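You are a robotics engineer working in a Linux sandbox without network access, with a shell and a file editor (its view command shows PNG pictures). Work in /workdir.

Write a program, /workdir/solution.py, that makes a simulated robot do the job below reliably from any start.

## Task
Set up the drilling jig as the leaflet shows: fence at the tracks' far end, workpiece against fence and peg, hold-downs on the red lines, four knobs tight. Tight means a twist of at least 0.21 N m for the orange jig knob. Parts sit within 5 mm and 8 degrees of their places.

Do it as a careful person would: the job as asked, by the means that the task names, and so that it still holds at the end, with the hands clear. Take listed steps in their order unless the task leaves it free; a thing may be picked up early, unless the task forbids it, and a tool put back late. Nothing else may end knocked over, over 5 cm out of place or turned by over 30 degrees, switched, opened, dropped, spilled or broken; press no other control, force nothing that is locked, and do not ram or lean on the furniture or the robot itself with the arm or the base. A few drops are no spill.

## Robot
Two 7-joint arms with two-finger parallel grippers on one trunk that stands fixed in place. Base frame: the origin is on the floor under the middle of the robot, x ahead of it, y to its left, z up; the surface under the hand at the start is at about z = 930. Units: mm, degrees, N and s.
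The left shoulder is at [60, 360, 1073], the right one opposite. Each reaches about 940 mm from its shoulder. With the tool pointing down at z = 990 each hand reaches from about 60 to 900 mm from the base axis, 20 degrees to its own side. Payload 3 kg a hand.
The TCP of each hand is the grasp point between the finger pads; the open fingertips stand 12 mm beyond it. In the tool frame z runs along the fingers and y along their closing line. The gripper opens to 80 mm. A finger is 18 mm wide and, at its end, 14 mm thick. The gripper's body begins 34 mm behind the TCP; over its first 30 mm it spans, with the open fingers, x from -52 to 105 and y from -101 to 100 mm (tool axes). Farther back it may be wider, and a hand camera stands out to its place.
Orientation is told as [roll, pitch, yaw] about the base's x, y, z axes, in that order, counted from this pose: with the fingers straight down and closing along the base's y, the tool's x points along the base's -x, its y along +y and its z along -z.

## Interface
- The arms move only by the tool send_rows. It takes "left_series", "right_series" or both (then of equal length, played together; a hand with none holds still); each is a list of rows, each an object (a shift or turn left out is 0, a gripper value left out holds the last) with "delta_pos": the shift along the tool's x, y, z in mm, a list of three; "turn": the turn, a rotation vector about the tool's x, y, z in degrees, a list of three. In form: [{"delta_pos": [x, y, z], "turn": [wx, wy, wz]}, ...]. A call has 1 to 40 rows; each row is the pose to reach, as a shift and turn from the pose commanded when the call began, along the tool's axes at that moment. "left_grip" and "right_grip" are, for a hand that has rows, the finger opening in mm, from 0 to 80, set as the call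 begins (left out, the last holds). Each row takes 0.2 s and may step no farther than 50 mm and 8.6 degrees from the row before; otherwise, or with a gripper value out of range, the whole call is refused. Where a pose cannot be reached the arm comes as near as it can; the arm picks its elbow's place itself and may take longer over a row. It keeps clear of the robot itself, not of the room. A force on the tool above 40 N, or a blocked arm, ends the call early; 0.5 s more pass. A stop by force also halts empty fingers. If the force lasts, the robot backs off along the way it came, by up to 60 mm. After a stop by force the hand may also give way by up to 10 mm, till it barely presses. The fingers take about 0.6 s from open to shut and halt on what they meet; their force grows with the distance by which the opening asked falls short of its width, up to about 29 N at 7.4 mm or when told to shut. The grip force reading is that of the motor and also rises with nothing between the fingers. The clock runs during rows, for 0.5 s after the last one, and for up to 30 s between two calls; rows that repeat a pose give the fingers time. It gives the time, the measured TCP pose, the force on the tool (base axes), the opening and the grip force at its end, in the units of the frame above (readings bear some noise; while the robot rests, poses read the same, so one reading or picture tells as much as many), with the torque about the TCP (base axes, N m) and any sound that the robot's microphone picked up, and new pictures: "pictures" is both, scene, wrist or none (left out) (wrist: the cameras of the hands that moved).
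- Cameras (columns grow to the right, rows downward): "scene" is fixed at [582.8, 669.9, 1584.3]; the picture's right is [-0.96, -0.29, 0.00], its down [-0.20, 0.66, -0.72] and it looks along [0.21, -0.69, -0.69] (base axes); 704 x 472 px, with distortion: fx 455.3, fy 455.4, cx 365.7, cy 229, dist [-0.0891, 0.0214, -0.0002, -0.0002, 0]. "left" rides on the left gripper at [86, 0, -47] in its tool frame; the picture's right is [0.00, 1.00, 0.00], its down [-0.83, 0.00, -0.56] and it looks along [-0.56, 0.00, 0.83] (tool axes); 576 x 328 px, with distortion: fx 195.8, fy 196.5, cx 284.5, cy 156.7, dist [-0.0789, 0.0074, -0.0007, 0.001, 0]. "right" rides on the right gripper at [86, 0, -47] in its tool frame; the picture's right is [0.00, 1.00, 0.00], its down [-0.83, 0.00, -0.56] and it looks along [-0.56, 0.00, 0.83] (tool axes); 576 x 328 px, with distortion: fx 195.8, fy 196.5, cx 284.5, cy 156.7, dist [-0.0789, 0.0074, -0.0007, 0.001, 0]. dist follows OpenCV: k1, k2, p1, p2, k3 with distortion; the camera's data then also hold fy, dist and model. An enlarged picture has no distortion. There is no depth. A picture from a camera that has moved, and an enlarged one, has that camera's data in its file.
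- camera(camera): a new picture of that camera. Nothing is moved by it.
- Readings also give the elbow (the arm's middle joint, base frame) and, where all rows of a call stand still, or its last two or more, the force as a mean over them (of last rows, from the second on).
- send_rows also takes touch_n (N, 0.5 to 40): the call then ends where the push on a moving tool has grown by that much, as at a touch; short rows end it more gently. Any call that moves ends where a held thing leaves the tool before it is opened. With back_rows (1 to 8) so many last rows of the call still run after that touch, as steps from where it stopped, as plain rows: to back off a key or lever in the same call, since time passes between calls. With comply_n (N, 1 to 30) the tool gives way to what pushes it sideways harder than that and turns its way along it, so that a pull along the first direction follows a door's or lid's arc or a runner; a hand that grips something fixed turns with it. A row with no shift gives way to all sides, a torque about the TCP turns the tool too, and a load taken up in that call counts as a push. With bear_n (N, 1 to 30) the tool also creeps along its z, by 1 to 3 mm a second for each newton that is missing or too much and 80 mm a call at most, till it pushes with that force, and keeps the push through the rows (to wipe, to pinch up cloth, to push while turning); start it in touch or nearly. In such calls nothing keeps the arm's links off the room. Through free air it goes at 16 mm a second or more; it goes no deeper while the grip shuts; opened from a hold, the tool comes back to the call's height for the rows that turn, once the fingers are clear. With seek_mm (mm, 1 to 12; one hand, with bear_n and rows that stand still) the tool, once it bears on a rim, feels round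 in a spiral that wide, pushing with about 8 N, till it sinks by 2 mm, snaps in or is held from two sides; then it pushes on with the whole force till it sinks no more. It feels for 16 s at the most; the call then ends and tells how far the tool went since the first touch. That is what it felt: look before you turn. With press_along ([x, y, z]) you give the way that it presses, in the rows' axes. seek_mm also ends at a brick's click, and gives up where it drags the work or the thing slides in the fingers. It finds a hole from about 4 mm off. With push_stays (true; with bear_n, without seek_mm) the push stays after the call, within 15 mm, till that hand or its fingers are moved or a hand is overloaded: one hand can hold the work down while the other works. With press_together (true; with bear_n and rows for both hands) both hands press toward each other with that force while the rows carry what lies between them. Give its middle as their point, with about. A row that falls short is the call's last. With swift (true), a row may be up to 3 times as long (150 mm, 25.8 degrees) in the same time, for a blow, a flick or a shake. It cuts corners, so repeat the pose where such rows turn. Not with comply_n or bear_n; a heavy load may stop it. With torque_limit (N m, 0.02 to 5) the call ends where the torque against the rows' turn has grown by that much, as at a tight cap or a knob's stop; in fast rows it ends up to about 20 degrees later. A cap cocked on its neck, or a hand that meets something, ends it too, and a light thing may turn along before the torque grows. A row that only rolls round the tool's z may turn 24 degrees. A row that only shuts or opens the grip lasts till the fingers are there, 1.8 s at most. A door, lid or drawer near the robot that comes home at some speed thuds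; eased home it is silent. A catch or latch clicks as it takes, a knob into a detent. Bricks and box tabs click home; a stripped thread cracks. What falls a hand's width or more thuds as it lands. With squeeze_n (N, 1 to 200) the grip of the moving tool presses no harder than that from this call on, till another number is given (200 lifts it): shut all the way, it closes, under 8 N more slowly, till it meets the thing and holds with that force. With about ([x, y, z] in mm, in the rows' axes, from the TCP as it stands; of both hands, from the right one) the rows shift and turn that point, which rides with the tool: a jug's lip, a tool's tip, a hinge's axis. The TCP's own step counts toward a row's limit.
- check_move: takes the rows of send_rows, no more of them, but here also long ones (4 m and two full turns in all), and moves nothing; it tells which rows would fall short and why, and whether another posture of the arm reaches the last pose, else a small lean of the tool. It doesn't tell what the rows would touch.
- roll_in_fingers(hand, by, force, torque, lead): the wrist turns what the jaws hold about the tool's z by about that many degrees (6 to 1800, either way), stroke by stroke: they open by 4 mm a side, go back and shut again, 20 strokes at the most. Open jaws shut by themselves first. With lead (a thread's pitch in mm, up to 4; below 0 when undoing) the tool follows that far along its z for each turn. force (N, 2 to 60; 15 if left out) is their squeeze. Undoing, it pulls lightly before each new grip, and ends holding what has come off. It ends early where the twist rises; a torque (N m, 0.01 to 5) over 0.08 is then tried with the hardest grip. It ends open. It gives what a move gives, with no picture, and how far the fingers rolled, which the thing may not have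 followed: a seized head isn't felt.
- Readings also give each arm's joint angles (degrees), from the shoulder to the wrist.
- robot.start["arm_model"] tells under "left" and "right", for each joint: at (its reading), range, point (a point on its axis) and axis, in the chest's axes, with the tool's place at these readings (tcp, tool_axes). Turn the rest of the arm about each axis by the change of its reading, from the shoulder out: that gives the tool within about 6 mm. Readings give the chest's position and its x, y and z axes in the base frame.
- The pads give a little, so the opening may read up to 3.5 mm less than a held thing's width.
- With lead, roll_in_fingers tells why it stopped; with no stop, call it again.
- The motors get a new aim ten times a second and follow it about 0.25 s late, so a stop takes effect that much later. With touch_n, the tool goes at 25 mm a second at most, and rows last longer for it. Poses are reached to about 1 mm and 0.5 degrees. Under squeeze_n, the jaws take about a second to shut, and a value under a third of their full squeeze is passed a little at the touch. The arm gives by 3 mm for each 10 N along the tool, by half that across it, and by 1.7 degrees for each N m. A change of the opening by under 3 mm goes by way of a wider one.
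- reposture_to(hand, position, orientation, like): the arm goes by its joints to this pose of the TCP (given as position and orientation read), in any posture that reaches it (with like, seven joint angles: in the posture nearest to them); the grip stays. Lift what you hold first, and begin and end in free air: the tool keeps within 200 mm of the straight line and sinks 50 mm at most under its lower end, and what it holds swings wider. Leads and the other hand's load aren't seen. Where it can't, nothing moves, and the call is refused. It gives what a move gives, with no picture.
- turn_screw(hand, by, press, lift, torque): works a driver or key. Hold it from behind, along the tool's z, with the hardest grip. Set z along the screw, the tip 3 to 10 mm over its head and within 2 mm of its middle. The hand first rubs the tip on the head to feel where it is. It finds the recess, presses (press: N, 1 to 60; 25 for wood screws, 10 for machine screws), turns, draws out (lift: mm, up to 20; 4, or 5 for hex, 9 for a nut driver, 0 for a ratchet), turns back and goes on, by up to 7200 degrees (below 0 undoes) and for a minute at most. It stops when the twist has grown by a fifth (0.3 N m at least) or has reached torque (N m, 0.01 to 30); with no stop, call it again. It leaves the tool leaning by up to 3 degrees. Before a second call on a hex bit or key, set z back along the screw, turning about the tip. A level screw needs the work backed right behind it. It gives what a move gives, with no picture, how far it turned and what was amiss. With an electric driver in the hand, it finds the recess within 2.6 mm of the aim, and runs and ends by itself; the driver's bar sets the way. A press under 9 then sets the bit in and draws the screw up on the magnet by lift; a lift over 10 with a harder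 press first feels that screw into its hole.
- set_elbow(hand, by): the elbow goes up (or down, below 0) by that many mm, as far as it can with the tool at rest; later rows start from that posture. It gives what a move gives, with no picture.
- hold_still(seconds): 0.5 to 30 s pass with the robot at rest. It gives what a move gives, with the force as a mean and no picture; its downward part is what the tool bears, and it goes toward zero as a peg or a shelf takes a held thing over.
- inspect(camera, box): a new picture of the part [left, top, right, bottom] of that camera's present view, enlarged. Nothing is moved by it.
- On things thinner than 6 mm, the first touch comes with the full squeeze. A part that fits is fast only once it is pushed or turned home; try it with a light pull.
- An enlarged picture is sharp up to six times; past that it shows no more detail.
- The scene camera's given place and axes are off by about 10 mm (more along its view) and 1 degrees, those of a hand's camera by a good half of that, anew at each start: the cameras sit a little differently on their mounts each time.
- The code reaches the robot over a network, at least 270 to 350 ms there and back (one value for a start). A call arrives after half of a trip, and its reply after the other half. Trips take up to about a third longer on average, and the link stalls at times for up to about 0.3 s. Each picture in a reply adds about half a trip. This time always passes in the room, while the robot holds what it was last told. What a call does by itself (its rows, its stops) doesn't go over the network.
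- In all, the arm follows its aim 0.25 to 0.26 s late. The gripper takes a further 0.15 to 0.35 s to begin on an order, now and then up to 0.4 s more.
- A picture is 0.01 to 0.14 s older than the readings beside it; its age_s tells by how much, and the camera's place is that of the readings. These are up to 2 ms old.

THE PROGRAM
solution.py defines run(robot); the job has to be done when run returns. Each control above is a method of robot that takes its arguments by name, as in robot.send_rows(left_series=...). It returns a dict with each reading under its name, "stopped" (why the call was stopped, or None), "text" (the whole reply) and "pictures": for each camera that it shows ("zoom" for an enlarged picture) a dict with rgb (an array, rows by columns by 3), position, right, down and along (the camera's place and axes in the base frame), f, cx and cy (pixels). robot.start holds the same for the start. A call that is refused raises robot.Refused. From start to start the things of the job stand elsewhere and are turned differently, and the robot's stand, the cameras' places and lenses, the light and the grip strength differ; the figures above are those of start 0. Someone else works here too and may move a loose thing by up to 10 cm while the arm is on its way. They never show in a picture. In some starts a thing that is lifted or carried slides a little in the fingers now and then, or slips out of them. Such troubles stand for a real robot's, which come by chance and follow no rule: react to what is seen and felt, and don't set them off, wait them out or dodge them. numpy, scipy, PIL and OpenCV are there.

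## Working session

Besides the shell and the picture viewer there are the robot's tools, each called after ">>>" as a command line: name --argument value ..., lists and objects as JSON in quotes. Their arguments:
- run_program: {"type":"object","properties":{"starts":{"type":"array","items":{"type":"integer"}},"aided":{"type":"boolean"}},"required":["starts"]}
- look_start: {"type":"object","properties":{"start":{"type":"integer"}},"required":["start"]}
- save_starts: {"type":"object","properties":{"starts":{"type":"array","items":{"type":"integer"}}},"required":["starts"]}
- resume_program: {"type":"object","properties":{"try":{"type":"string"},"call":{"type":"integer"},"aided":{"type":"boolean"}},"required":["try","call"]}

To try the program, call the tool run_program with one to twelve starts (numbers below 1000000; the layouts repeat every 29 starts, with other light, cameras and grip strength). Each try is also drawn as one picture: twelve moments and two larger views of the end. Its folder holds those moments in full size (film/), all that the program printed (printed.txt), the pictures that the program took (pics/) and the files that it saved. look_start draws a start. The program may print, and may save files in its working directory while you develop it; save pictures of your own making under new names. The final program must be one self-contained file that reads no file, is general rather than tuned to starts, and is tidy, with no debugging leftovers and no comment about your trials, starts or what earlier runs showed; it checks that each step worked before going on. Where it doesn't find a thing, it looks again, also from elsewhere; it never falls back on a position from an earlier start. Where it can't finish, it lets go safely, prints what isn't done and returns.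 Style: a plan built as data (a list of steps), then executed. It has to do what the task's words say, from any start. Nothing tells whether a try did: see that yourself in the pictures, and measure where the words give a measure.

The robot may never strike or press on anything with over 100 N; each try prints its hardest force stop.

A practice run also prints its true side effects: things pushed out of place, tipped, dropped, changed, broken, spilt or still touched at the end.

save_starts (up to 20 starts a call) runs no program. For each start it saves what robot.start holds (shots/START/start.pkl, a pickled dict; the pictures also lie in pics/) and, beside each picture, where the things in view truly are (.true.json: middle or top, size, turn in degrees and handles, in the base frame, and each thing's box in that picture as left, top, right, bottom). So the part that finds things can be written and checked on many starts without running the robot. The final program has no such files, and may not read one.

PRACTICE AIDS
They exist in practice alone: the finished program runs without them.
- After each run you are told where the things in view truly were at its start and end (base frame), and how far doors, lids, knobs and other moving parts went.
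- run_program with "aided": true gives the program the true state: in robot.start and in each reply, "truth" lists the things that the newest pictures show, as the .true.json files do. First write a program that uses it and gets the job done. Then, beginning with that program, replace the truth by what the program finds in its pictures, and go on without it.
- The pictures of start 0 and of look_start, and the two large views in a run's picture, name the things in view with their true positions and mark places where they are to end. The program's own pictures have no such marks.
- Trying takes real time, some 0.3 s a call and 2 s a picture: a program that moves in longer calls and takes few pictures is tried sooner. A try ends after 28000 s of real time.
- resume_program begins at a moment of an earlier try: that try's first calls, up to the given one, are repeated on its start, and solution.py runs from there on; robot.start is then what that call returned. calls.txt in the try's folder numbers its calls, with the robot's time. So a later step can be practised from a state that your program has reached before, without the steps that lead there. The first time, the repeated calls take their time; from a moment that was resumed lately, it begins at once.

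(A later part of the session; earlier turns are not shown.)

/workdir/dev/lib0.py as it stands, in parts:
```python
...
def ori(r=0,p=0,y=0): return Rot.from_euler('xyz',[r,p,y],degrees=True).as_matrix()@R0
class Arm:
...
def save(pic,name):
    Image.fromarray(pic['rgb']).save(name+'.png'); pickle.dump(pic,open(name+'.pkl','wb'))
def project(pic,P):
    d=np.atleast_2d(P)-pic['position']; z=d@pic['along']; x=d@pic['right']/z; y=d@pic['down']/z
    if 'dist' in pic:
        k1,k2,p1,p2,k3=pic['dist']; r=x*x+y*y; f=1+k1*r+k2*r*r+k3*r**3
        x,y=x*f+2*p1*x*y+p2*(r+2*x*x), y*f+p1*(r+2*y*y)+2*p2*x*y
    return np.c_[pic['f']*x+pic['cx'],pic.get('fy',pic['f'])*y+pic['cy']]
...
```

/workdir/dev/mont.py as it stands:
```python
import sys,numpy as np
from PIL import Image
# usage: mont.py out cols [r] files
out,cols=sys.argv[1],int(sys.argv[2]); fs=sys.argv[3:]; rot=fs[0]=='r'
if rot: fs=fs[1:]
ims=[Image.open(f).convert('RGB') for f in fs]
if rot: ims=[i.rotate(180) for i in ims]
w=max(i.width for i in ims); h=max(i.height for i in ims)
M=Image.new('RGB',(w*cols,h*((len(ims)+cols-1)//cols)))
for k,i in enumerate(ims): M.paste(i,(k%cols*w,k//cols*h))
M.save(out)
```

View /workdir/pics/a.png

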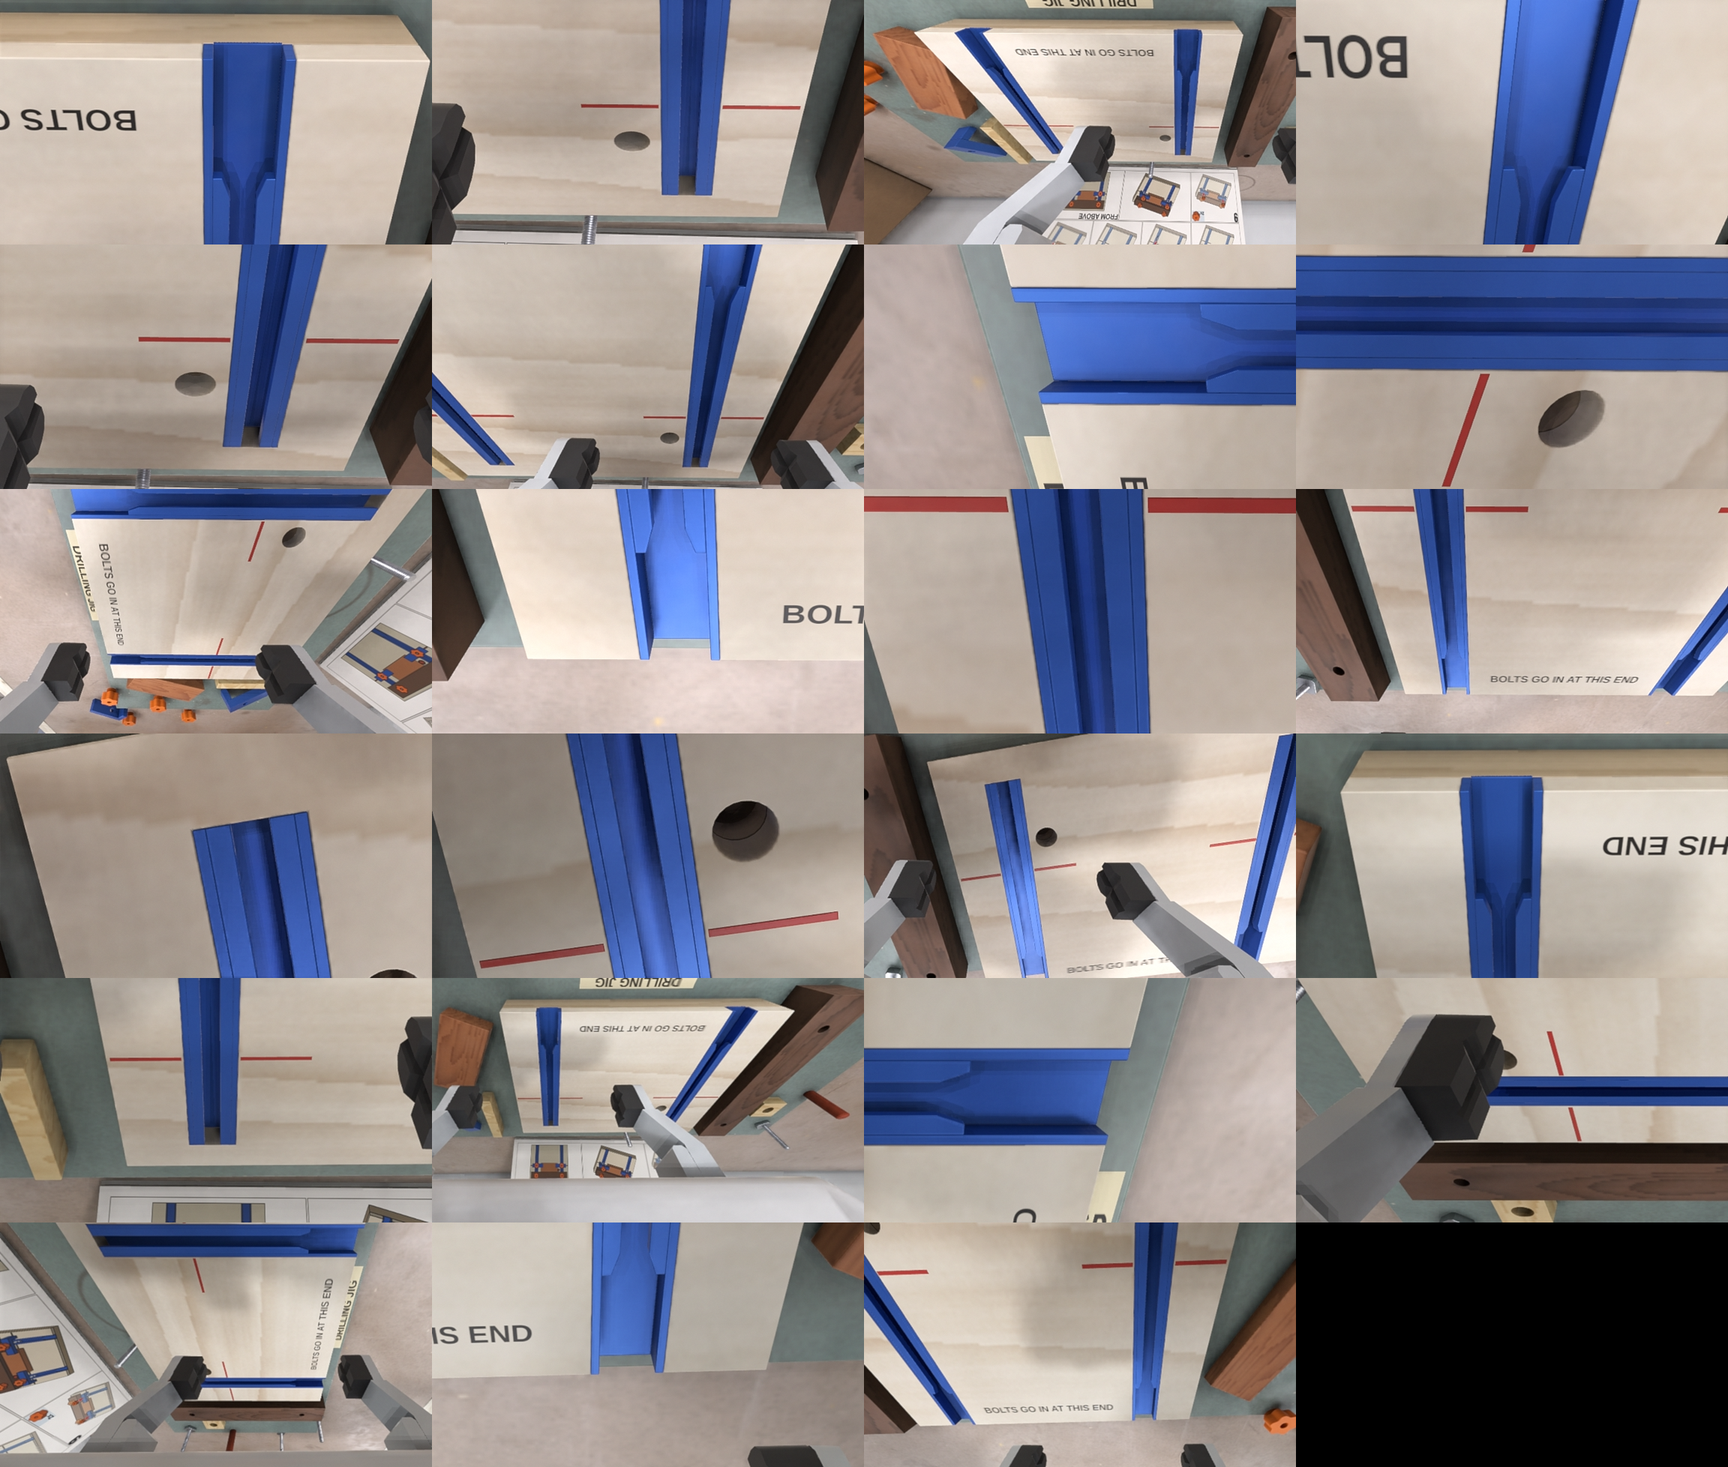

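```bash
cd /workdir; cat > dev/cal0.py <<'E'
import pickle,numpy as np,cv2,sys
from scipy.spatial.transform import Rotation as Rot
from scipy.optimize import least_squares
from scipy.ndimage import map_coordinates,gaussian_filter1d
log=pickle.load(open('/workdir/runs/007_start0/log.pkl','rb'))
T=np.array([710,-10,978.])
M0=np.array([[0,1,0],[-.8267,0,-.5627],[-.5627,0,.8267]]).T; M0/=np.linalg.norm(M0,axis=0)
def cam(e,m,src):
    pic=e['pic']
    if src=='pic':
        C=np.c_[pic['right'],pic['down'],pic['along']]; o=pic['position']
    else:
        C=e['R']@M0; o=e['p']+e['R']@[86,0,-47]
    return C@Rot.from_rotvec(m[3:],degrees=True).as_matrix(), o+C@m[:3]
def proj(pic,C,o,P):
    d=(P-o)@C; return np.c_[pic['f']*d[:,0]/d[:,2]+pic['cx'],pic['f']*d[:,1]/d[:,2]+pic['cy']],d[:,2]
names=['hw','xe','xl','lw','hx','hy','hr','ri','ro','tc','r2']; g0=np.array([14.5,97,20,1.25,51,73,8.7,50,148,100,16.])
def model(g):
    hw,xe,xl,lw,hx,hy,hr,ri,ro,tc,r2=g; P=[];N=[];K=[]
    def seg(a,b,n,k,m):
        for t in (np.arange(m)+.5)/m: P.append([*(np.array(a)*(1-t)+np.array(b)*t),0]); N.append([*n,0]); K.append(k)
    for s in(1,-1):
        for q in(1,-1):
            seg((-118,s*tc+q*hw),(94,s*tc+q*hw),(0,q),0,50)
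            seg((xe,s*tc+q*7),(xe,s*tc+q*13),(1,0),0,4)
            seg((-120,s*tc+q*12),(-120,s*tc+q*13),(-1,0),9,0)
            seg((xl+q*lw,s*53),(xl+q*lw,s*82),(q,0),1,10); seg((xl+q*lw,s*118),(xl+q*lw,s*145),(q,0),1,10)
        seg((xl-.3,s*ri),(xl+.3,s*ri),(0,-s),1,2); seg((xl-.3,s*ro),(xl+.3,s*ro),(0,s),1,2)
        seg((-117,s*150),(117,s*150),(0,s),3,20)
    seg((120,-147),(120,147),(1,0),3,20)
    seg((-120,-80),(-120,80),(-1,0),3,20)
    for a in np.arange(24)*np.pi/12: P.append([hx+hr*np.cos(a),hy+hr*np.sin(a),0]); N.append([np.cos(a),np.sin(a),0]); K.append(2)
    return np.array(P)+T,np.array(N,float),np.array(K)
def chans(rgb):
    f=rgb.astype(float); r,g,b=f[...,0],f[...,1],f[...,2]
    return [(b*.0-r)/150+0*g,-(g+b)/250*.8+r/400,-(r+g+b)/250,(r+g+b)/400]
def measure(e,m,g,src,rad):
    pic=e['pic']; C,o=cam(e,m,src); P,N,K=model(g); uv,z=proj(pic,C,o,P)
    t=proj(pic,C,o,P+.1*np.cross([0,0,1],N))[0]-uv; t/=np.linalg.norm(t,axis=1)[:,None]; n=np.c_[t[:,1],-t[:,0]]
    n*=np.sign(((proj(pic,C,o,P+.1*N)[0]-uv)*n).sum(1))[:,None]
    h,w=pic['rgb'].shape[:2]; ok=(z>10)&(uv[:,0]>3)&(uv[:,0]<w-3)&(uv[:,1]>3)&(uv[:,1]<h-3)
    ch=chans(pic['rgb']); out=[]
    for i in np.where(ok)[0]:
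        R=max(3,rad*pic['f']/z[i]); s=np.arange(-R,R,.25); q=uv[i]+s[:,None]*n[i]
        pr=-gaussian_filter1d(map_coordinates(ch[K[i]],[q[:,1],q[:,0]],order=1,mode='nearest'),4,order=1)*4
        j=pr.argmax()
        if pr[j]>.07 and 0<j<len(s)-1: out.append((i,*q[j],*n[i],z[i]/pic['f']))
    return np.array(out)
def solve(src,verbose=True):
    x=np.r_[np.zeros(12),g0]
    for rad in (8,8,5,3,2,1.2,1,1):
        obs=[measure(e,x[:6] if e['hand']=='left' else x[6:12],x[12:],src,rad) for e in log]
        def res(x,split=False):
            P=model(x[12:])[0]; r=[]
            for e,ob in zip(log,obs):
                if not len(ob): r.append(np.zeros(0)); continue
                C,o=cam(e,x[:6] if e['hand']=='left' else x[6:12],src); uv,_=proj(e['pic'],C,o,P[ob[:,0].astype(int)])
                r.append(((uv-ob[:,1:3])*ob[:,3:5]).sum(1)*ob[:,5])
            return r if split else np.r_[np.concatenate(r),(x[12:]-g0)*(.01 if rad<4 else 30)]
        x=least_squares(res,x,loss='cauchy',f_scale=rad/5).x
    r=res(x,True)
    print(src,x[:6].round(2),x[6:12].round(2),dict(zip(names,x[12:].round(2).tolist())))
    print([f"{e['name']}{np.median(abs(q)):.2f}" for e,q in zip(log,r) if len(q)], np.median(abs(np.concatenate(r))))
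    return x
if __name__=='__main__':
    x=solve('tcp'); x=solve('pic'); np.save('/workdir/dev/cal0.npy',x)
E
time python3 dev/cal0.py
```

```text
tcp [-7.94  1.28 14.41  0.11 -0.22 -0.43] [ 3.68  5.08 -6.82  0.15  0.18  0.32] {'hw': 13.06, 'xe': 97.51, 'xl': 19.94, 'lw': 1.29, 'hx': 47.96, 'hy': 73.24, 'hr': 8.33, 'ri': 51.91, 'ro': 148.15, 'tc': 99.96, 'r2': 16.0}
['a0.16', 'a0.29', 'a0.23', 'b0.04', 'b0.09', 'b0.16', 'c0.07', 'c0.09', 'c0.24', 'd0.29', 'd0.22', 'd0.15', 'e0.10', 'e0.17', 'e0.14', 'f0.06', 'f0.10', 'f0.31', 'g0.07', 'g0.11', 'g0.19', 'h0.19', 'h0.09'] 0.16287613504244525
pic [-7.93  0.84 15.39  0.1  -0.22 -0.46] [ 3.61  4.5  -5.89  0.07  0.23  0.18] {'hw': 13.0, 'xe': 97.4, 'xl': 20.3, 'lw': 1.31, 'hx': 47.92, 'hy': 72.77, 'hr': 8.3, 'ri': 51.6, 'ro': 147.31, 'tc': 99.46, 'r2': 16.0}
['a0.19', 'a0.16', 'a0.27', 'b0.03', 'b0.08', 'b0.18', 'c0.17', 'c0.11', 'c0.25', 'd0.27', 'd0.34', 'd0.17', 'e0.15', 'e0.14', 'e0.15', 'f0.23', 'f0.33', 'f0.28', 'g0.07', 'g0.19', 'g0.30', 'h0.45', 'h0.20'] 0.20370538782439726
real	0m16.743s
user	0m27.200s
sys	0m0.827s
```

```bash
cd /workdir; cat > dev/cal1.py <<'E'
from cal0 import *
x=solve('tcp')
g=np.array([13,97.5,20,1.25,48,73,8.3,52,148,100,16.])
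poses=sorted({e['name'] for e in log}); 
m=lambda x,e:x[:6] if e['hand']=='left' else x[6:12]
obs=[measure(e,m(x,e),g,'tcp',1.2) for e in log]; P=model(g)[0]
def res(y):
    r=[]
    for e,ob in zip(log,obs):
        C,o=cam(e,m(y,e),'tcp'); d=y[12+6*poses.index(e['name']):][:6]
        Q=Rot.from_rotvec(d[3:],degrees=True).as_matrix(); C=Q@C; o=e['p']+d[:3]+Q@(o-e['p'])
        uv,_=proj(e['pic'],C,o,P[ob[:,0].astype(int)]); r.append(((uv-ob[:,1:3])*ob[:,3:5]).sum(1)*ob[:,5])
    return np.r_[np.concatenate(r),y[12:]*np.tile([.2,.2,.2,1,1,1],len(poses))]
y=least_squares(res,np.r_[x[:12],np.zeros(6*len(poses))],loss='cauchy',f_scale=.2).x
print(y[:12].round(2),np.median(abs(res(y))))
for k,n in enumerate(poses):
    e=[e for e in log if e['name']==n][0]; C,o=cam(e,np.zeros(6),'pic'); Rp=C@M0.T; pp=o-Rp@[86,0,-47]
    print(n,y[12+6*k:][:6].round(2),'  pic-tcp',(pp-e['p']).round(2),Rot.from_matrix(Rp@e['R'].T).as_rotvec(degrees=True).round(2))
E
cd dev; python3 cal1.py
```

```text
tcp [-7.94  1.28 14.41  0.11 -0.22 -0.43] [ 3.68  5.08 -6.82  0.15  0.18  0.32] {'hw': 13.06, 'xe': 97.51, 'xl': 19.94, 'lw': 1.29, 'hx': 47.96, 'hy': 73.24, 'hr': 8.33, 'ri': 51.91, 'ro': 148.15, 'tc': 99.96, 'r2': 16.0}
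['a0.16', 'a0.29', 'a0.23', 'b0.04', 'b0.09', 'b0.16', 'c0.07', 'c0.09', 'c0.24', 'd0.29', 'd0.22', 'd0.15', 'e0.10', 'e0.17', 'e0.14', 'f0.06', 'f0.10', 'f0.31', 'g0.07', 'g0.11', 'g0.19', 'h0.19', 'h0.09'] 0.16287613504244525
[-8.1   0.94 14.37  0.04 -0.18 -0.44  3.82  4.76 -6.56  0.07  0.15  0.35] 0.11634907870282951
a [-0.57  0.02 -0.05 -0.03  0.03 -0.  ]   pic-tcp [ 0.39 -0.55  0.39] [-0.01  0.   -0.03]
b [ 0.08  0.32 -0.   -0.08  0.01 -0.  ]   pic-tcp [ 0.29 -0.4   0.59] [-0.01  0.   -0.06]
c [-0.27 -0.11 -0.02 -0.06 -0.09  0.05]   pic-tcp [ 0.14 -0.54  0.49] [-0.03 -0.05  0.02]
d [ 0.16  0.14  0.21 -0.02  0.07 -0.06]   pic-tcp [-0.02 -0.3   0.55] [-0.05 -0.03 -0.07]
e [-0.38 -0.03 -0.27 -0.02 -0.09  0.01]   pic-tcp [-0.42 -0.59  0.21] [-0.02 -0.01  0.  ]
f [ 0.17 -0.38 -0.5   0.21 -0.05 -0.  ]   pic-tcp [1.21 0.23 0.3 ] [ 0.   -0.   -0.05]
g [-0.29  0.12  0.19 -0.08 -0.06 -0.04]   pic-tcp [ 1.02  0.69 -0.09] [-0.03 -0.02 -0.05]
h [ 0.31 -0.07  0.23  0.05  0.02  0.05]   pic-tcp [1.18 0.12 0.04] [ 0.05 -0.08 -0.03]
```

```bash
cd /workdir; cat >> dev/lib0.py <<'E'
def show(A,r,tag=''):
    n=A.n; extra=[l for l in r['text'].split('\n') if not l.startswith(('left_','right_','clock','chest','left joints','right joints'))]
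    print(tag,'t',r['clock'],'p',r[n+'_position'],'o',r[n+'_orientation'],'F',r[n+'_force'],'M',r[n+'_moment'],'gap',r[n+'_finger_gap'],r[n+'_grip_force'],extra or '')
    return r
def go(A,p,R=None,tag='',grip=None,step=45,ang=8,still=0,**kw):
    R=A.R if R is None else R
    rows=A.rows(p,R,step,ang); rows+=[rows[-1]]*still
    a={A.n+'_series':rows}
    if grip is not None: a[A.n+'_grip']=grip
    r=A.robot.send_rows(**a,**kw); A.p=np.array(p,float); A.R=R
    if r['stopped']: A.p=np.array(r[A.n+'_position'],float); A.R=ori(*r[A.n+'_orientation'])
    A.r=r
    if tag: show(A,r,tag)
    return r
def nomcam(A):
    Rm=ori(*A.r[A.n+'_orientation']); pm=np.array(A.r[A.n+'_position'])
    return dict(position=pm+Rm@[86,0,-47],right=Rm@[0,1,0],down=Rm@[-.8265,0,-.563],along=Rm@[-.563,0,.8265],f=195.8,cx=284.5,cy=156.7,dist=[-0.0789,0.0074,0,0,0])
def snap(A,P,w,name,h=None):
    u,v=project(nomcam(A),P)[0]; h=h or w*328/576; u=np.clip(u,w/2,576-w/2); v=np.clip(v,h/2,328-h/2)
    pic=A.robot.inspect(camera=A.n,box=[int(u-w/2),int(v-h/2),int(u+w/2),int(v+h/2)])['pictures']['zoom']
    pic.update(hand=A.n,p=np.array(A.r[A.n+'_position']),R=ori(*A.r[A.n+'_orientation']),gap=A.r[A.n+'_finger_gap']); save(pic,name); return pic
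E
cat dev/lib0.py > solution.py; cat >> solution.py <<'E'
def run(robot):
    L=Arm(robot,'left'); Rr=Arm(robot,'right')
    go(L,[560,200,1100],tag='a')
    go(L,[769,349,1030],tag='b',grip=40)
    for k in range(3): go(L,L.p,tag='zero')
    go(L,[769,349,975],tag='down',still=2)
    go(L,L.p,grip=0,tag='shut')
    go(L,[769,349,1050],tag='lift')
    snap(L,L.p-[0,0,10],110,'peg_in',110)
    go(L,[758,63,1020],tag='over',still=2)
    snap(L,L.p-[0,0,25],110,'peg_over')
    go(L,[758,63,970],tag='insert',touch_n=6,step=10)
    go(L,L.p,tag='still',still=2)
    go(L,L.p,grip=40,tag='open')
    go(L,L.p+[0,0,60],tag='up')
    # bolt
    go(L,[650,385,1030],ori(0,0,-16-90+90),tag='bolt',still=2)
    go(L,[650,385,965],tag='down',still=2)
    go(L,L.p,grip=0,tag='shut')
    go(L,[650,385,1050],tag='lift')
    snap(L,L.p-[0,0,15],110,'bolt_in',110)
    go(L,[610,90,1025],ori(0,0,-90),tag='over',still=2)
    snap(L,L.p-[0,0,35],110,'bolt_over')
    go(L,[610,90,990],tag='insert',touch_n=4,step=10)
    snap(L,L.p-[0,0,25],110,'bolt_down')
    z=L.r['left_position'][2]+1.0
    go(L,[610,90,z],tag='ease',still=2)
    for x in (625,640,660,720,780):
        go(L,[x,90,z],tag='slide',touch_n=8,step=10)
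    go(L,[800,90,z],tag='end',touch_n=5,step=4)
    snap(L,L.p-[0,0,20],110,'bolt_end')
    go(L,L.p,grip=30,tag='open')
    go(L,L.p+[-30,0,60],tag='up')
    snap(L,[795,90,995],96,'bolt_free')
E
```

```text
(no output)
```

>>> run_program --starts '[0]'

```text
start 0: the program ran to its end; ended at 53 s after 35 calls; force stops 0; side effects: none; picture: runs/008_start0/film.png
truly, at the start (base frame, mm): stop peg middle [769.0, 349.0, 964.0], turned 142.0 degrees; walnut jig fence middle [715.0, 197.0, 958.0], turned 0.0 degrees; cherry workpiece middle [670.0, -234.0, 952.0], turned -24.0 degrees; hold-down arm middle [544.0, -384.0, 942.0], turned -41.0 degrees; hold-down arm middle [827.0, -276.0, 949.0], turned -166.0 degrees; track bolt middle [650.0, 385.0, 955.0], turned -16.0 degrees; track bolt middle [869.0, 334.0, 967.0], turned 39.0 degrees; track bolt middle [572.0, 270.0, 967.0], turned -109.0 degrees; track bolt middle [855.0, 35.0, 967.0], turned -89.0 degrees; orange jig knob middle [562.0, -288.0, 953.0], turned 174.0 degrees; orange jig knob middle [585.0, -452.0, 941.0], turned 25.0 degrees; orange jig knob middle [658.0, -320.0, 953.0], turned -105.0 degrees; orange jig knob middle [734.0, -421.0, 941.0], turned 99.0 degrees; drill table middle [710.0, -10.0, 960.0], turned -90.0 degrees; jig parts board middle [740.0, -10.0, 946.0], turned -90.0 degrees
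truly, at the end (base frame, mm): stop peg middle [758.0, 64.0, 980.0], turned 142.0 degrees; walnut jig fence middle [715.0, 197.0, 958.0], turned 0.0 degrees; cherry workpiece middle [670.0, -234.0, 952.0], turned -24.0 degrees; hold-down arm middle [544.0, -384.0, 942.0], turned -41.0 degrees; hold-down arm middle [827.0, -276.0, 949.0], turned -166.0 degrees; track bolt middle [799.0, 89.0, 1003.0], turned -90.0 degrees; track bolt middle [869.0, 334.0, 967.0], turned 39.0 degrees; track bolt middle [572.0, 270.0, 967.0], turned -109.0 degrees; track bolt middle [855.0, 35.0, 967.0], turned -89.0 degrees; orange jig knob middle [562.0, -288.0, 953.0], turned 174.0 degrees; orange jig knob middle [585.0, -452.0, 941.0], turned 25.0 degrees; orange jig knob middle [658.0, -320.0, 953.0], turned -105.0 degrees; orange jig knob middle [734.0, -421.0, 941.0], turned 99.0 degrees; drill table middle [710.0, -10.0, 960.0], turned -90.0 degrees; jig parts board middle [740.0, -10.0, 946.0], turned -90.0 degrees; leaflet middle [1048.0, 9.0, 1063.0], turned -92.0 degrees
F [-0.7, 0.3, -0.4] M [-0.02, 0.01, 0.0] gap 15.0 29.1 
insert t 17.2 p [756.8, 63.6, 990.8] o [0.0, 0.0, 0.0] F [-0.1, -0.6, 0.6] M [0.0, -0.02, -0.01] gap 15.0 29.1 ["stopped in row 4 (left hand): the force on the tool changed by as much as was asked; the commanded pose now lies on the row's line, as far along as the tool got"]
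still t 18.6 p [756.8, 63.5, 990.9] o [0.0, 0.0, 0.0] F [-0.4, -0.2, -0.3] M [0.0, 0.0, 0.02] gap 15.0 29.0 
open t 20.0 p [756.8, 63.6, 990.8] o [0.0, 0.0, 0.0] F [0.4, -0.3, -0.1] M [0.02, 0.01, -0.01] gap 40.5 0.1 
up t 21.2 p [757.3, 64.9, 1050.2] o [0.0, 0.0, 0.0] F [0.1, -0.2, -0.7] M [0.01, 0.01, -0.02] gap 40.5 0.1 
bolt t 24.0 p [649.5, 384.6, 1030.0] o [0.0, 0.0, -16.1] F [-0.1, -0.5, 0.5] M [0.02, -0.03, 0.0] gap 40.5 0.0 
down t 25.6 p [650.4, 382.3, 964.3] o [0.0, 0.0, -16.1] F [0.8, 0.6, -0.5] M [-0.01, 0.02, 0.02] gap 40.5 0.1 
shut t 27.2 p [650.4, 382.4, 964.3] o [0.0, 0.0, -16.1] F [-0.7, 0.6, 0.2] M [0.0, -0.04, 0.01] gap 7.0 29.3 
lift t 28.4 p [650.1, 383.0, 1048.0] o [0.0, 0.0, -16.1] F [0.1, 1.4, -1.0] M [0.0, 0.04, 0.0] gap 7.0 29.6 
over t 32.2 p [610.7, 90.5, 1025.4] o [0.0, -0.2, -89.8] F [-0.5, -0.1, 0.3] M [-0.01, 0.01, 0.04] gap 7.0 29.0 
insert t 34.5 p [611.0, 90.8, 1011.9] o [0.0, -0.2, -89.7] F [0.0, -0.4, -0.3] M [-0.01, 0.01, -0.03] gap 7.0 28.6 ["stopped in row 3 (left hand): the force on the tool changed by as much as was asked; the commanded pose now lies on the row's line, as far along as the tool got"]
ease t 36.5 p [609.7, 89.2, 1013.7] o [0.0, -0.2, -89.7] F [0.4, -0.4, 0.1] M [0.0, 0.02, 0.01] gap 7.0 28.8 
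slide t 37.9 p [624.3, 90.0, 1013.4] o [0.0, -0.2, -89.7] F [0.2, -0.2, 0.1] M [-0.01, 0.01, 0.01] gap 7.0 29.0 
slide t 39.3 p [640.6, 89.0, 1013.2] o [0.0, -0.2, -89.8] F [0.1, -0.6, -0.6] M [-0.02, 0.02, -0.02] gap 7.0 28.8 
slide t 40.9 p [660.6, 88.7, 1013.1] o [0.0, -0.2, -89.8] F [-1.0, 0.3, -0.3] M [-0.03, 0.0, 0.01] gap 7.0 29.3 
slide t 44.1 p [720.1, 88.4, 1012.4] o [0.0, -0.2, -89.8] F [0.2, 0.1, -0.1] M [0.0, 0.0, -0.03] gap 7.0 29.1 
slide t 47.2 p [779.2, 87.7, 1013.1] o [0.0, -0.2, -89.8] F [0.2, 0.2, 0.0] M [0.03, -0.02, 0.01] gap 7.0 28.9 
end t 49.3 p [799.4, 87.7, 1013.7] o [0.0, -0.2, -89.8] F [0.0, 0.3, 0.7] M [0.03, -0.01, -0.01] gap 7.0 28.6 
open t 51.4 p [799.3, 87.8, 1013.3] o [0.0, -0.2, -90.2] F [0.1, 0.0, 0.6] M [0.01, 0.0, -0.04] gap 29.9 0.1 
up t 52.6 p [771.2, 87.1, 1072.3] o [0.1, -0.2, -90.2] F [-0.4, -0.5, -0.4] M [0.01, 0.04, -0.03] gap 29.9 0.1
```

```bash
cd /workdir/runs/008_start0; head -c 3500 printed.txt; python3 -c "
from PIL import Image
import glob
for f in glob.glob('*.png'): print(f,Image.open(f).size)"; python3 ../../dev/mont.py ../../pics/a.png 4 r peg_in.png peg_over.png bolt_in.png bolt_over.png bolt_down.png bolt_end.png bolt_free.png
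```

```text
a t 1.6 p [560.4, 200.4, 1099.2] o [0.0, 0.1, 0.0] F [1.1, 1.0, 0.7] M [-0.01, 0.03, -0.01] gap 80.1 0.0 
b t 3.6 p [767.7, 350.6, 1031.1] o [-0.1, 0.2, 0.0] F [0.0, 0.1, 0.7] M [0.03, 0.01, 0.01] gap 39.5 0.0 
zero t 4.7 p [767.5, 350.2, 1030.8] o [0.0, 0.0, 0.0] F [0.1, -0.3, -1.1] M [0.01, 0.01, -0.02] gap 39.5 0.0 
zero t 5.7 p [767.5, 350.2, 1030.7] o [0.0, 0.0, 0.0] F [-0.3, -0.6, 0.7] M [-0.02, 0.03, 0.01] gap 39.5 0.0 
zero t 6.7 p [767.5, 350.2, 1030.8] o [0.0, 0.0, 0.0] F [-0.3, -0.3, 0.4] M [0.02, 0.0, 0.0] gap 39.5 0.1 
down t 8.3 p [768.1, 348.8, 975.1] o [0.0, 0.0, 0.0] F [0.2, -0.3, -0.1] M [0.03, 0.03, -0.05] gap 39.5 0.1 
shut t 9.7 p [768.1, 348.8, 975.2] o [0.0, 0.0, 0.0] F [0.2, 0.2, -0.2] M [-0.01, 0.04, -0.01] gap 15.0 29.4 
lift t 10.9 p [769.5, 350.4, 1049.7] o [0.0, 0.0, 0.0] F [0.0, -0.1, 0.1] M [-0.02, 0.01, 0.01] gap 15.0 29.5 
over t 14.1 p [756.1, 65.5, 1020.5] o [0.0, 0.0, 0.0] F [-0.7, 0.3, -0.4] M [-0.02, 0.01, 0.0] gap 15.0 29.1 
insert t 17.2 p [756.8, 63.6, 990.8] o [0.0, 0.0, 0.0] F [-0.1, -0.6, 0.6] M [0.0, -0.02, -0.01] gap 15.0 29.1 ["stopped in row 4 (left hand): the force on the tool changed by as much as was asked; the commanded pose now lies on the row's line, as far along as the tool got"]
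still t 18.6 p [756.8, 63.5, 990.9] o [0.0, 0.0, 0.0] F [-0.4, -0.2, -0.3] M [0.0, 0.0, 0.02] gap 15.0 29.0 
open t 20.0 p [756.8, 63.6, 990.8] o [0.0, 0.0, 0.0] F [0.4, -0.3, -0.1] M [0.02, 0.01, -0.01] gap 40.5 0.1 
up t 21.2 p [757.3, 64.9, 1050.2] o [0.0, 0.0, 0.0] F [0.1, -0.2, -0.7] M [0.01, 0.01, -0.02] gap 40.5 0.1 
bolt t 24.0 p [649.5, 384.6, 1030.0] o [0.0, 0.0, -16.1] F [-0.1, -0.5, 0.5] M [0.02, -0.03, 0.0] gap 40.5 0.0 
down t 25.6 p [650.4, 382.3, 964.3] o [0.0, 0.0, -16.1] F [0.8, 0.6, -0.5] M [-0.01, 0.02, 0.02] gap 40.5 0.1 
shut t 27.2 p [650.4, 382.4, 964.3] o [0.0, 0.0, -16.1] F [-0.7, 0.6, 0.2] M [0.0, -0.04, 0.01] gap 7.0 29.3 
lift t 28.4 p [650.1, 383.0, 1048.0] o [0.0, 0.0, -16.1] F [0.1, 1.4, -1.0] M [0.0, 0.04, 0.0] gap 7.0 29.6 
over t 32.2 p [610.7, 90.5, 1025.4] o [0.0, -0.2, -89.8] F [-0.5, -0.1, 0.3] M [-0.01, 0.01, 0.04] gap 7.0 29.0 
insert t 34.5 p [611.0, 90.8, 1011.9] o [0.0, -0.2, -89.7] F [0.0, -0.4, -0.3] M [-0.01, 0.01, -0.03] gap 7.0 28.6 ["stopped in row 3 (left hand): the force on the tool changed by as much as was asked; the commanded pose now lies on the row's line, as far along as the tool got"]
ease t 36.5 p [609.7, 89.2, 1013.7] o [0.0, -0.2, -89.7] F [0.4, -0.4, 0.1] M [0.0, 0.02, 0.01] gap 7.0 28.8 
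slide t 37.9 p [624.3, 90.0, 1013.4] o [0.0, -0.2, -89.7] F [0.2, -0.2, 0.1] M [-0.01, 0.01, 0.01] gap 7.0 29.0 
slide t 39.3 p [640.6, 89.0, 1013.2] o [0.0, -0.2, -89.8] F [0.1, -0.6, -0.6] M [-0.02, 0.02, -0.02] gap 7.0 28.8 
slide t 40.9 p [660.6, 88.7, 1013.1] o [0.0, -0.2, -89.8] F [-1.0, 0.3, -0.3] M [-0.03, 0.0, 0.01] gap 7.0 29.3 
slide t 44.1 p [720.1, 88.4, 1012.4] o [0.0, -0.2, -89.8] F [0.2, 0.1, -0.1] M [0.0, 0.0, -0.03] gap 7.0 29.1 
slide t 47.2 p [779.2, 87.7, 1013.1] o [0.0, -0.2, -89.8] F [0.2, 0.2, 0.0] M [0.03, -0.02, 0.01] gap 7.0 28.9 
end t 49.3 p [799.4, 87.7, 1013.7] o [0.0, -0.2, -89.8] F [0.0, 0.3, 0.7] M [0.03, -0.01, -0.01] gap 7.0 28.6 
open t 51.4 p [799.3, 87.8, 1013.3] o [0.0, -0.2, -90.2] F [0.1, 0.0, 0.6] M [0.01, 0.0, -0.04] gap 29.9 0.1 
up t 52.6 p [771.2, 87.1, 1072.3] o [0.1, -0.2, -90.2] F [-0.4, -0.5, -0.4] M [0.01, 0.04, -0.03] gap 29.9 0.1 
bolt_end.png (576, 326)
peg_in.png (576, 326)
bolt_in.png (576, 326)
bolt_free.png (576, 326)
peg_over.png (576, 326)
bolt_down.png (576, 326)
bolt_over.png (576, 326)
film.png (1280, 1000)
```

View /workdir/pics/a.png

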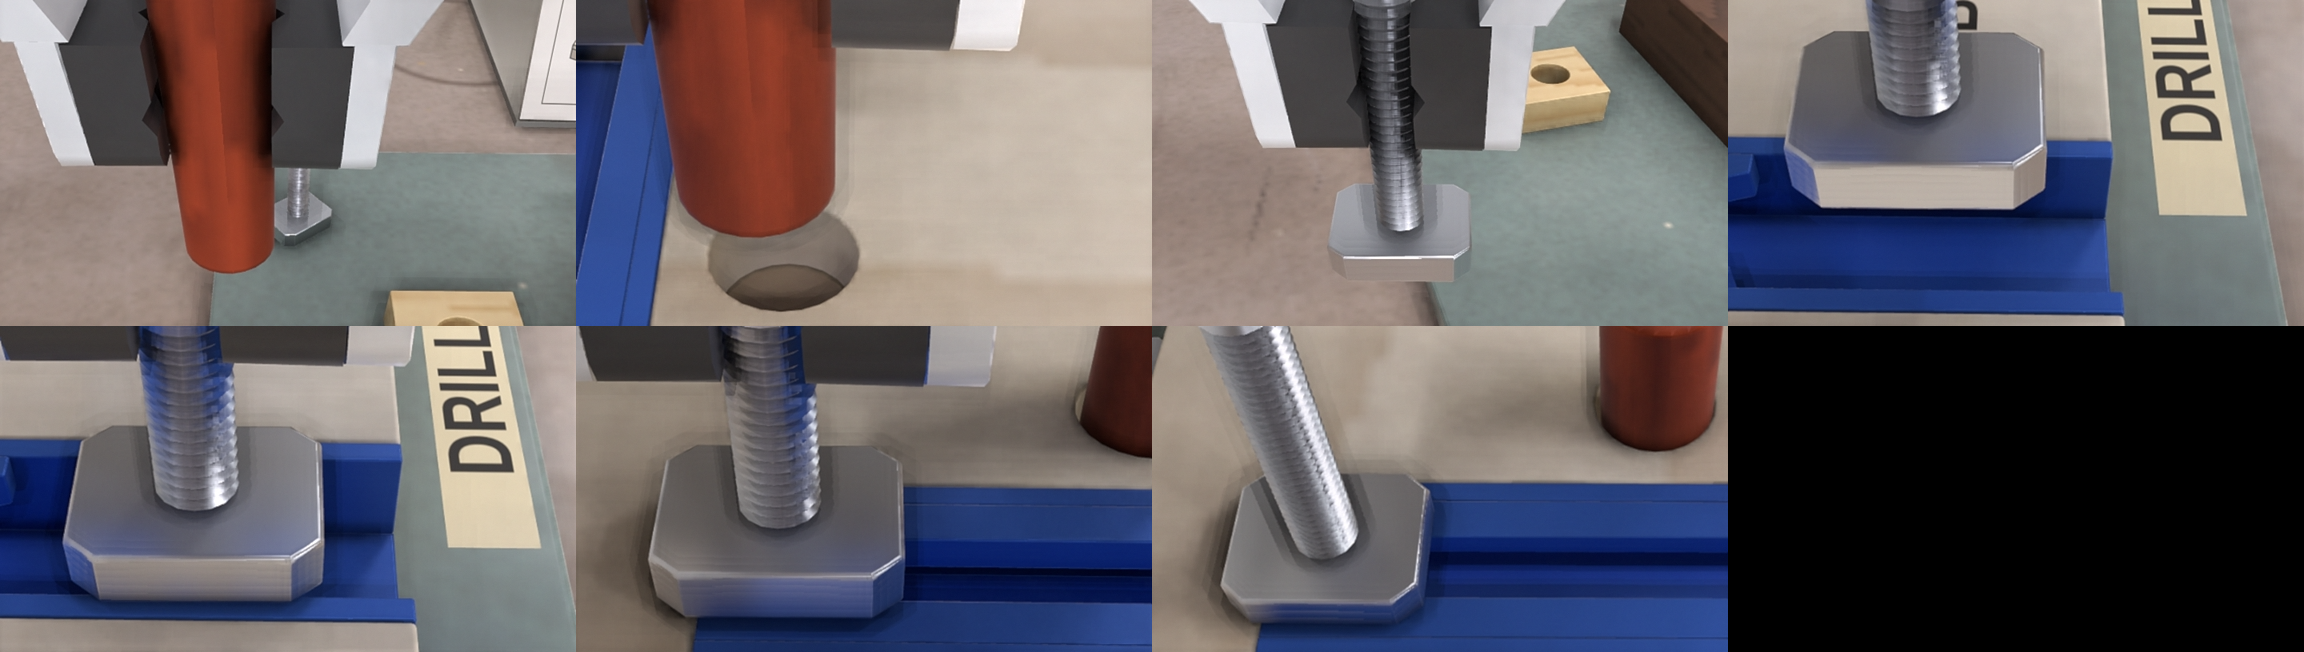

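```bash
cd /workdir; cat dev/lib0.py > solution.py; cat >> solution.py <<'E'
def run(robot):
    L=Arm(robot,'left')
    go(L,[560,150,1100]); go(L,[740,70,1010],still=2)
    log=[]
    def rec(tag):
        pic=snap(L,[738,80,978],110,'x'); log.append((tag,L.p.copy(),pic,L.r['left_joint angles']))
    rec('0')
    for d in [(0,.3,0)]*5+[(0,-.3,0)]*5+[(.5,0,0)]*3+[(-.5,0,0)]*3+[(0,0,-2)]*3+[(0,0,6),(0,0,-6),(0,3,0),(0,-3,0)]:
        go(L,L.p+d,still=1); rec(str(d))
    pickle.dump(log,open('log.pkl','wb'))
    for k in range(3):
        for d,st in [((0,0,60),45),((0,0,-60),45),((0,0,60),45),((0,0,-60),10),((0,0,60),45),((0,0,-60),3)][2*k:2*k+2]:
            r=go(L,L.p+d,step=st,still=1); print(d,st,(np.array(r['left_position'])-L.p).round(1))
    for d in [(0,40,0),(0,-40,0),(0,40,0),(0,-40,0),(-40,0,0),(40,0,0),(-40,0,0),(40,0,0)]:
        r=go(L,L.p+d,still=1); print(d,(np.array(r['left_position'])-L.p).round(1))
E
```

```text
(no output)
```

>>> run_program --starts '[0]'

```text
start 0: the program ran to its end; ended at 68 s after 63 calls; force stops 0; side effects: none; picture: runs/009_start0/film.png
truly, at the start (base frame, mm): stop peg middle [769.0, 349.0, 964.0], turned 142.0 degrees; walnut jig fence middle [715.0, 197.0, 958.0], turned 0.0 degrees; cherry workpiece middle [670.0, -234.0, 952.0], turned -24.0 degrees; hold-down arm middle [544.0, -384.0, 942.0], turned -41.0 degrees; hold-down arm middle [827.0, -276.0, 949.0], turned -166.0 degrees; track bolt middle [650.0, 385.0, 955.0], turned -16.0 degrees; track bolt middle [869.0, 334.0, 967.0], turned 39.0 degrees; track bolt middle [572.0, 270.0, 967.0], turned -109.0 degrees; track bolt middle [855.0, 35.0, 967.0], turned -89.0 degrees; orange jig knob middle [562.0, -288.0, 953.0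], turned 174.0 degrees; orange jig knob middle [585.0, -452.0, 941.0], turned 25.0 degrees; orange jig knob middle [658.0, -320.0, 953.0], turned -105.0 degrees; orange jig knob middle [734.0, -421.0, 941.0], turned 99.0 degrees; drill table middle [710.0, -10.0, 960.0], turned -90.0 degrees; jig parts board middle [740.0, -10.0, 946.0], turned -90.0 degrees
truly, at the end (base frame, mm): stop peg middle [769.0, 349.0, 964.0], turned 142.0 degrees; walnut jig fence middle [715.0, 197.0, 958.0], turned 0.0 degrees; cherry workpiece middle [670.0, -234.0, 952.0], turned -24.0 degrees; hold-down arm middle [544.0, -384.0, 942.0], turned -41.0 degrees; hold-down arm middle [827.0, -276.0, 949.0], turned -166.0 degrees; track bolt middle [650.0, 385.0, 955.0], turned -16.0 degrees; track bolt middle [869.0, 334.0, 967.0], turned 39.0 degrees; track bolt middle [572.0, 270.0, 967.0], turned -109.0 degrees; track bolt middle [855.0, 35.0, 967.0], turned -89.0 degrees; orange jig knob middle [562.0, -288.0, 953.0], turned 174.0 degrees; orange jig knob middle [585.0, -452.0, 941.0], turned 25.0 degrees; orange jig knob middle [658.0, -320.0, 953.0], turned -105.0 degrees; orange jig knob middle [734.0, -421.0, 941.0], turned 99.0 degrees; drill table middle [710.0, -10.0, 960.0], turned -90.0 degrees; jig parts board middle [740.0, -10.0, 946.0], turned -90.0 degrees; leaflet middle [1048.0, 9.0, 1063.0], turned -92.0 degrees
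(0, 0, 60) 45 [ 0.4 -0.4 -0.8]
(0, 0, -60) 45 [ 1.7 -1.3 -1.2]
(0, 0, 60) 45 [ 1.3 -1.4 -1.7]
(0, 0, -60) 10 [ 0.3  0.  -0.9]
(0, 0, 60) 45 [-0.4 -0.9  0.2]
(0, 0, -60) 3 [-0.6  0.3 -0.3]
(0, 40, 0) [-0.6 -0.2  0.4]
(0, -40, 0) [-1.7 -0.6  0.3]
(0, 40, 0) [-2.2  0.5  1.9]
(0, -40, 0) [-0.8 -0.3  1.3]
(-40, 0, 0) [-0.2 -1.4  1.2]
(40, 0, 0) [ 0.7 -0.7  0.3]
(-40, 0, 0) [-2.7  0.2  0. ]
(40, 0, 0) [-1.2  1.5 -0.8]
```

```bash
cd /workdir; cat > dev/cal2.py <<'E'
import cal0
from cal0 import *
L=pickle.load(open('/workdir/runs/009_start0/log.pkl','rb'))
m=np.array([-8.1,.94,14.37,.04,-.18,-.44]); g=np.array([13,97.5,20,1.25,48,73,8.3,52,148,100,16.]); P=model(g)[0]
for tag,cmd,pic,q in L:
    e=dict(pic=pic,p=pic['p'].copy(),R=pic['R']); p0=e['p'].copy()
    for it in range(3):
        ob=measure(e,m,g,'tcp',1.5)
        def res(d):
            C,o=cam(e,m,'tcp'); uv,_=proj(pic,C,o+d,P[ob[:,0].astype(int)]); return ((uv-ob[:,1:3])*ob[:,3:5]).sum(1)*ob[:,5]
        e['p']=e['p']+least_squares(res,np.zeros(3),loss='cauchy',f_scale=.1).x
    C,o=cam(e,np.zeros(6),'pic'); pp=o-C@M0.T@[86,0,-47]
    print(tag.ljust(14),'read-cmd',(p0-cmd).round(2),'seen-cmd',(e['p']-cmd).round(2),'seen-read',(e['p']-p0).round(2),'pic-read',(pp-p0).round(2))
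E
cd dev; python3 cal2.py
```

```text
0              read-cmd [-2.2  0.8  0.7] seen-cmd [-3.74  0.11  1.99] seen-read [-1.54 -0.69  1.29] pic-read [ 0.21 -0.76  0.51]
(0, 0.3, 0)    read-cmd [-1.4  0.6 -0.2] seen-cmd [-2.72  0.24  1.04] seen-read [-1.32 -0.36  1.24] pic-read [ 0.51 -0.35  0.62]
(0, 0.3, 0)    read-cmd [-1.1 -0.1  0. ] seen-cmd [-2.36 -0.48  1.26] seen-read [-1.26 -0.38  1.26] pic-read [ 0.52 -0.34  0.72]
(0, 0.3, 0)    read-cmd [-1.1 -0.4  0.1] seen-cmd [-2.4  -0.8   1.26] seen-read [-1.3  -0.4   1.16] pic-read [ 0.52 -0.34  0.52]
(0, 0.3, 0)    read-cmd [-1.1 -0.7  0.1] seen-cmd [-2.42 -1.11  1.31] seen-read [-1.32 -0.41  1.21] pic-read [ 0.52 -0.34  0.52]
(0, 0.3, 0)    read-cmd [-0.4  0.3  0.1] seen-cmd [-1.75 -0.15  1.25] seen-read [-1.35 -0.45  1.15] pic-read [ 0.48 -0.63  0.28]
(0, -0.3, 0)   read-cmd [-0.4  0.5  0.2] seen-cmd [-1.76  0.16  1.32] seen-read [-1.36 -0.34  1.12] pic-read [ 0.49 -0.43  0.18]
(0, -0.3, 0)   read-cmd [0.4 0.4 0.7] seen-cmd [-0.92  0.15  1.84] seen-read [-1.32 -0.25  1.14] pic-read [ 0.5  -0.37  0.41]
(0, -0.3, 0)   read-cmd [0.4 0.7 0.6] seen-cmd [-1.    0.4   1.87] seen-read [-1.4  -0.3   1.27] pic-read [ 0.5  -0.37  0.5 ]
(0, -0.3, 0)   read-cmd [-0.7  0.9 -0.5] seen-cmd [-1.85  0.41  0.82] seen-read [-1.15 -0.49  1.32] pic-read [ 0.51 -0.57  0.61]
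(0, -0.3, 0)   read-cmd [-0.2  0.1 -0.5] seen-cmd [-1.56 -0.25  0.69] seen-read [-1.36 -0.35  1.19] pic-read [ 0.29 -0.34  0.48]
(0.5, 0, 0)    read-cmd [ 0.4  0.3 -0.6] seen-cmd [-1.26  0.01  0.94] seen-read [-1.66 -0.29  1.54] pic-read [ 0.4  -0.37  0.6 ]
(0.5, 0, 0)    read-cmd [-0.1  0.3 -0.5] seen-cmd [-1.73  0.02  0.94] seen-read [-1.63 -0.28  1.44] pic-read [ 0.4  -0.37  0.5 ]
(0.5, 0, 0)    read-cmd [-0.7  0.3 -0.5] seen-cmd [-2.27  0.01  1.  ] seen-read [-1.57 -0.29  1.5 ] pic-read [ 0.5  -0.37  0.5 ]
(-0.5, 0, 0)   read-cmd [-0.1 -0.6 -0.7] seen-cmd [-1.33 -0.89  0.77] seen-read [-1.23 -0.29  1.47] pic-read [ 0.5  -0.33  0.91]
(-0.5, 0, 0)   read-cmd [-0.9  0.  -0.3] seen-cmd [-2.05 -0.23  0.89] seen-read [-1.15 -0.23  1.19] pic-read [ 0.71 -0.27  0.41]
(-0.5, 0, 0)   read-cmd [-0.4  0.  -0.4] seen-cmd [-1.52 -0.24  0.82] seen-read [-1.12 -0.24  1.22] pic-read [ 0.7  -0.27  0.5 ]
(0, 0, -2)     read-cmd [ 0.   0.2 -0.5] seen-cmd [-1.7  -0.23  0.91] seen-read [-1.7  -0.43  1.41] pic-read [ 0.2  -0.65  0.5 ]
(0, 0, -2)     read-cmd [-0.4  0.1  0.3] seen-cmd [-1.67 -0.27  1.51] seen-read [-1.27 -0.37  1.21] pic-read [ 0.5  -0.57  0.41]
(0, 0, -2)     read-cmd [-0.3  0.2  0.2] seen-cmd [-1.66 -0.28  1.58] seen-read [-1.36 -0.48  1.38] pic-read [ 0.42 -0.76  0.72]
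(0, 0, 6)      read-cmd [-0.1 -0.2 -0.7] seen-cmd [-1.54 -0.31  0.64] seen-read [-1.44 -0.11  1.34] pic-read [ 0.61 -0.16  0.51]
(0, 0, -6)     read-cmd [ 0.   0.1 -1. ] seen-cmd [-1.64 -0.33  0.27] seen-read [-1.64 -0.43  1.27] pic-read [ 0.21 -0.45  0.51]
(0, 3, 0)      read-cmd [ 0.  -0.3  0. ] seen-cmd [-1.7  -0.65  1.31] seen-read [-1.7  -0.35  1.31] pic-read [ 0.3  -0.57  0.61]
(0, -3, 0)     read-cmd [ 0.  -0.1  0. ] seen-cmd [-1.66 -0.33  1.23] seen-read [-1.66 -0.23  1.23] pic-read [ 0.12 -0.27  0.63]
```

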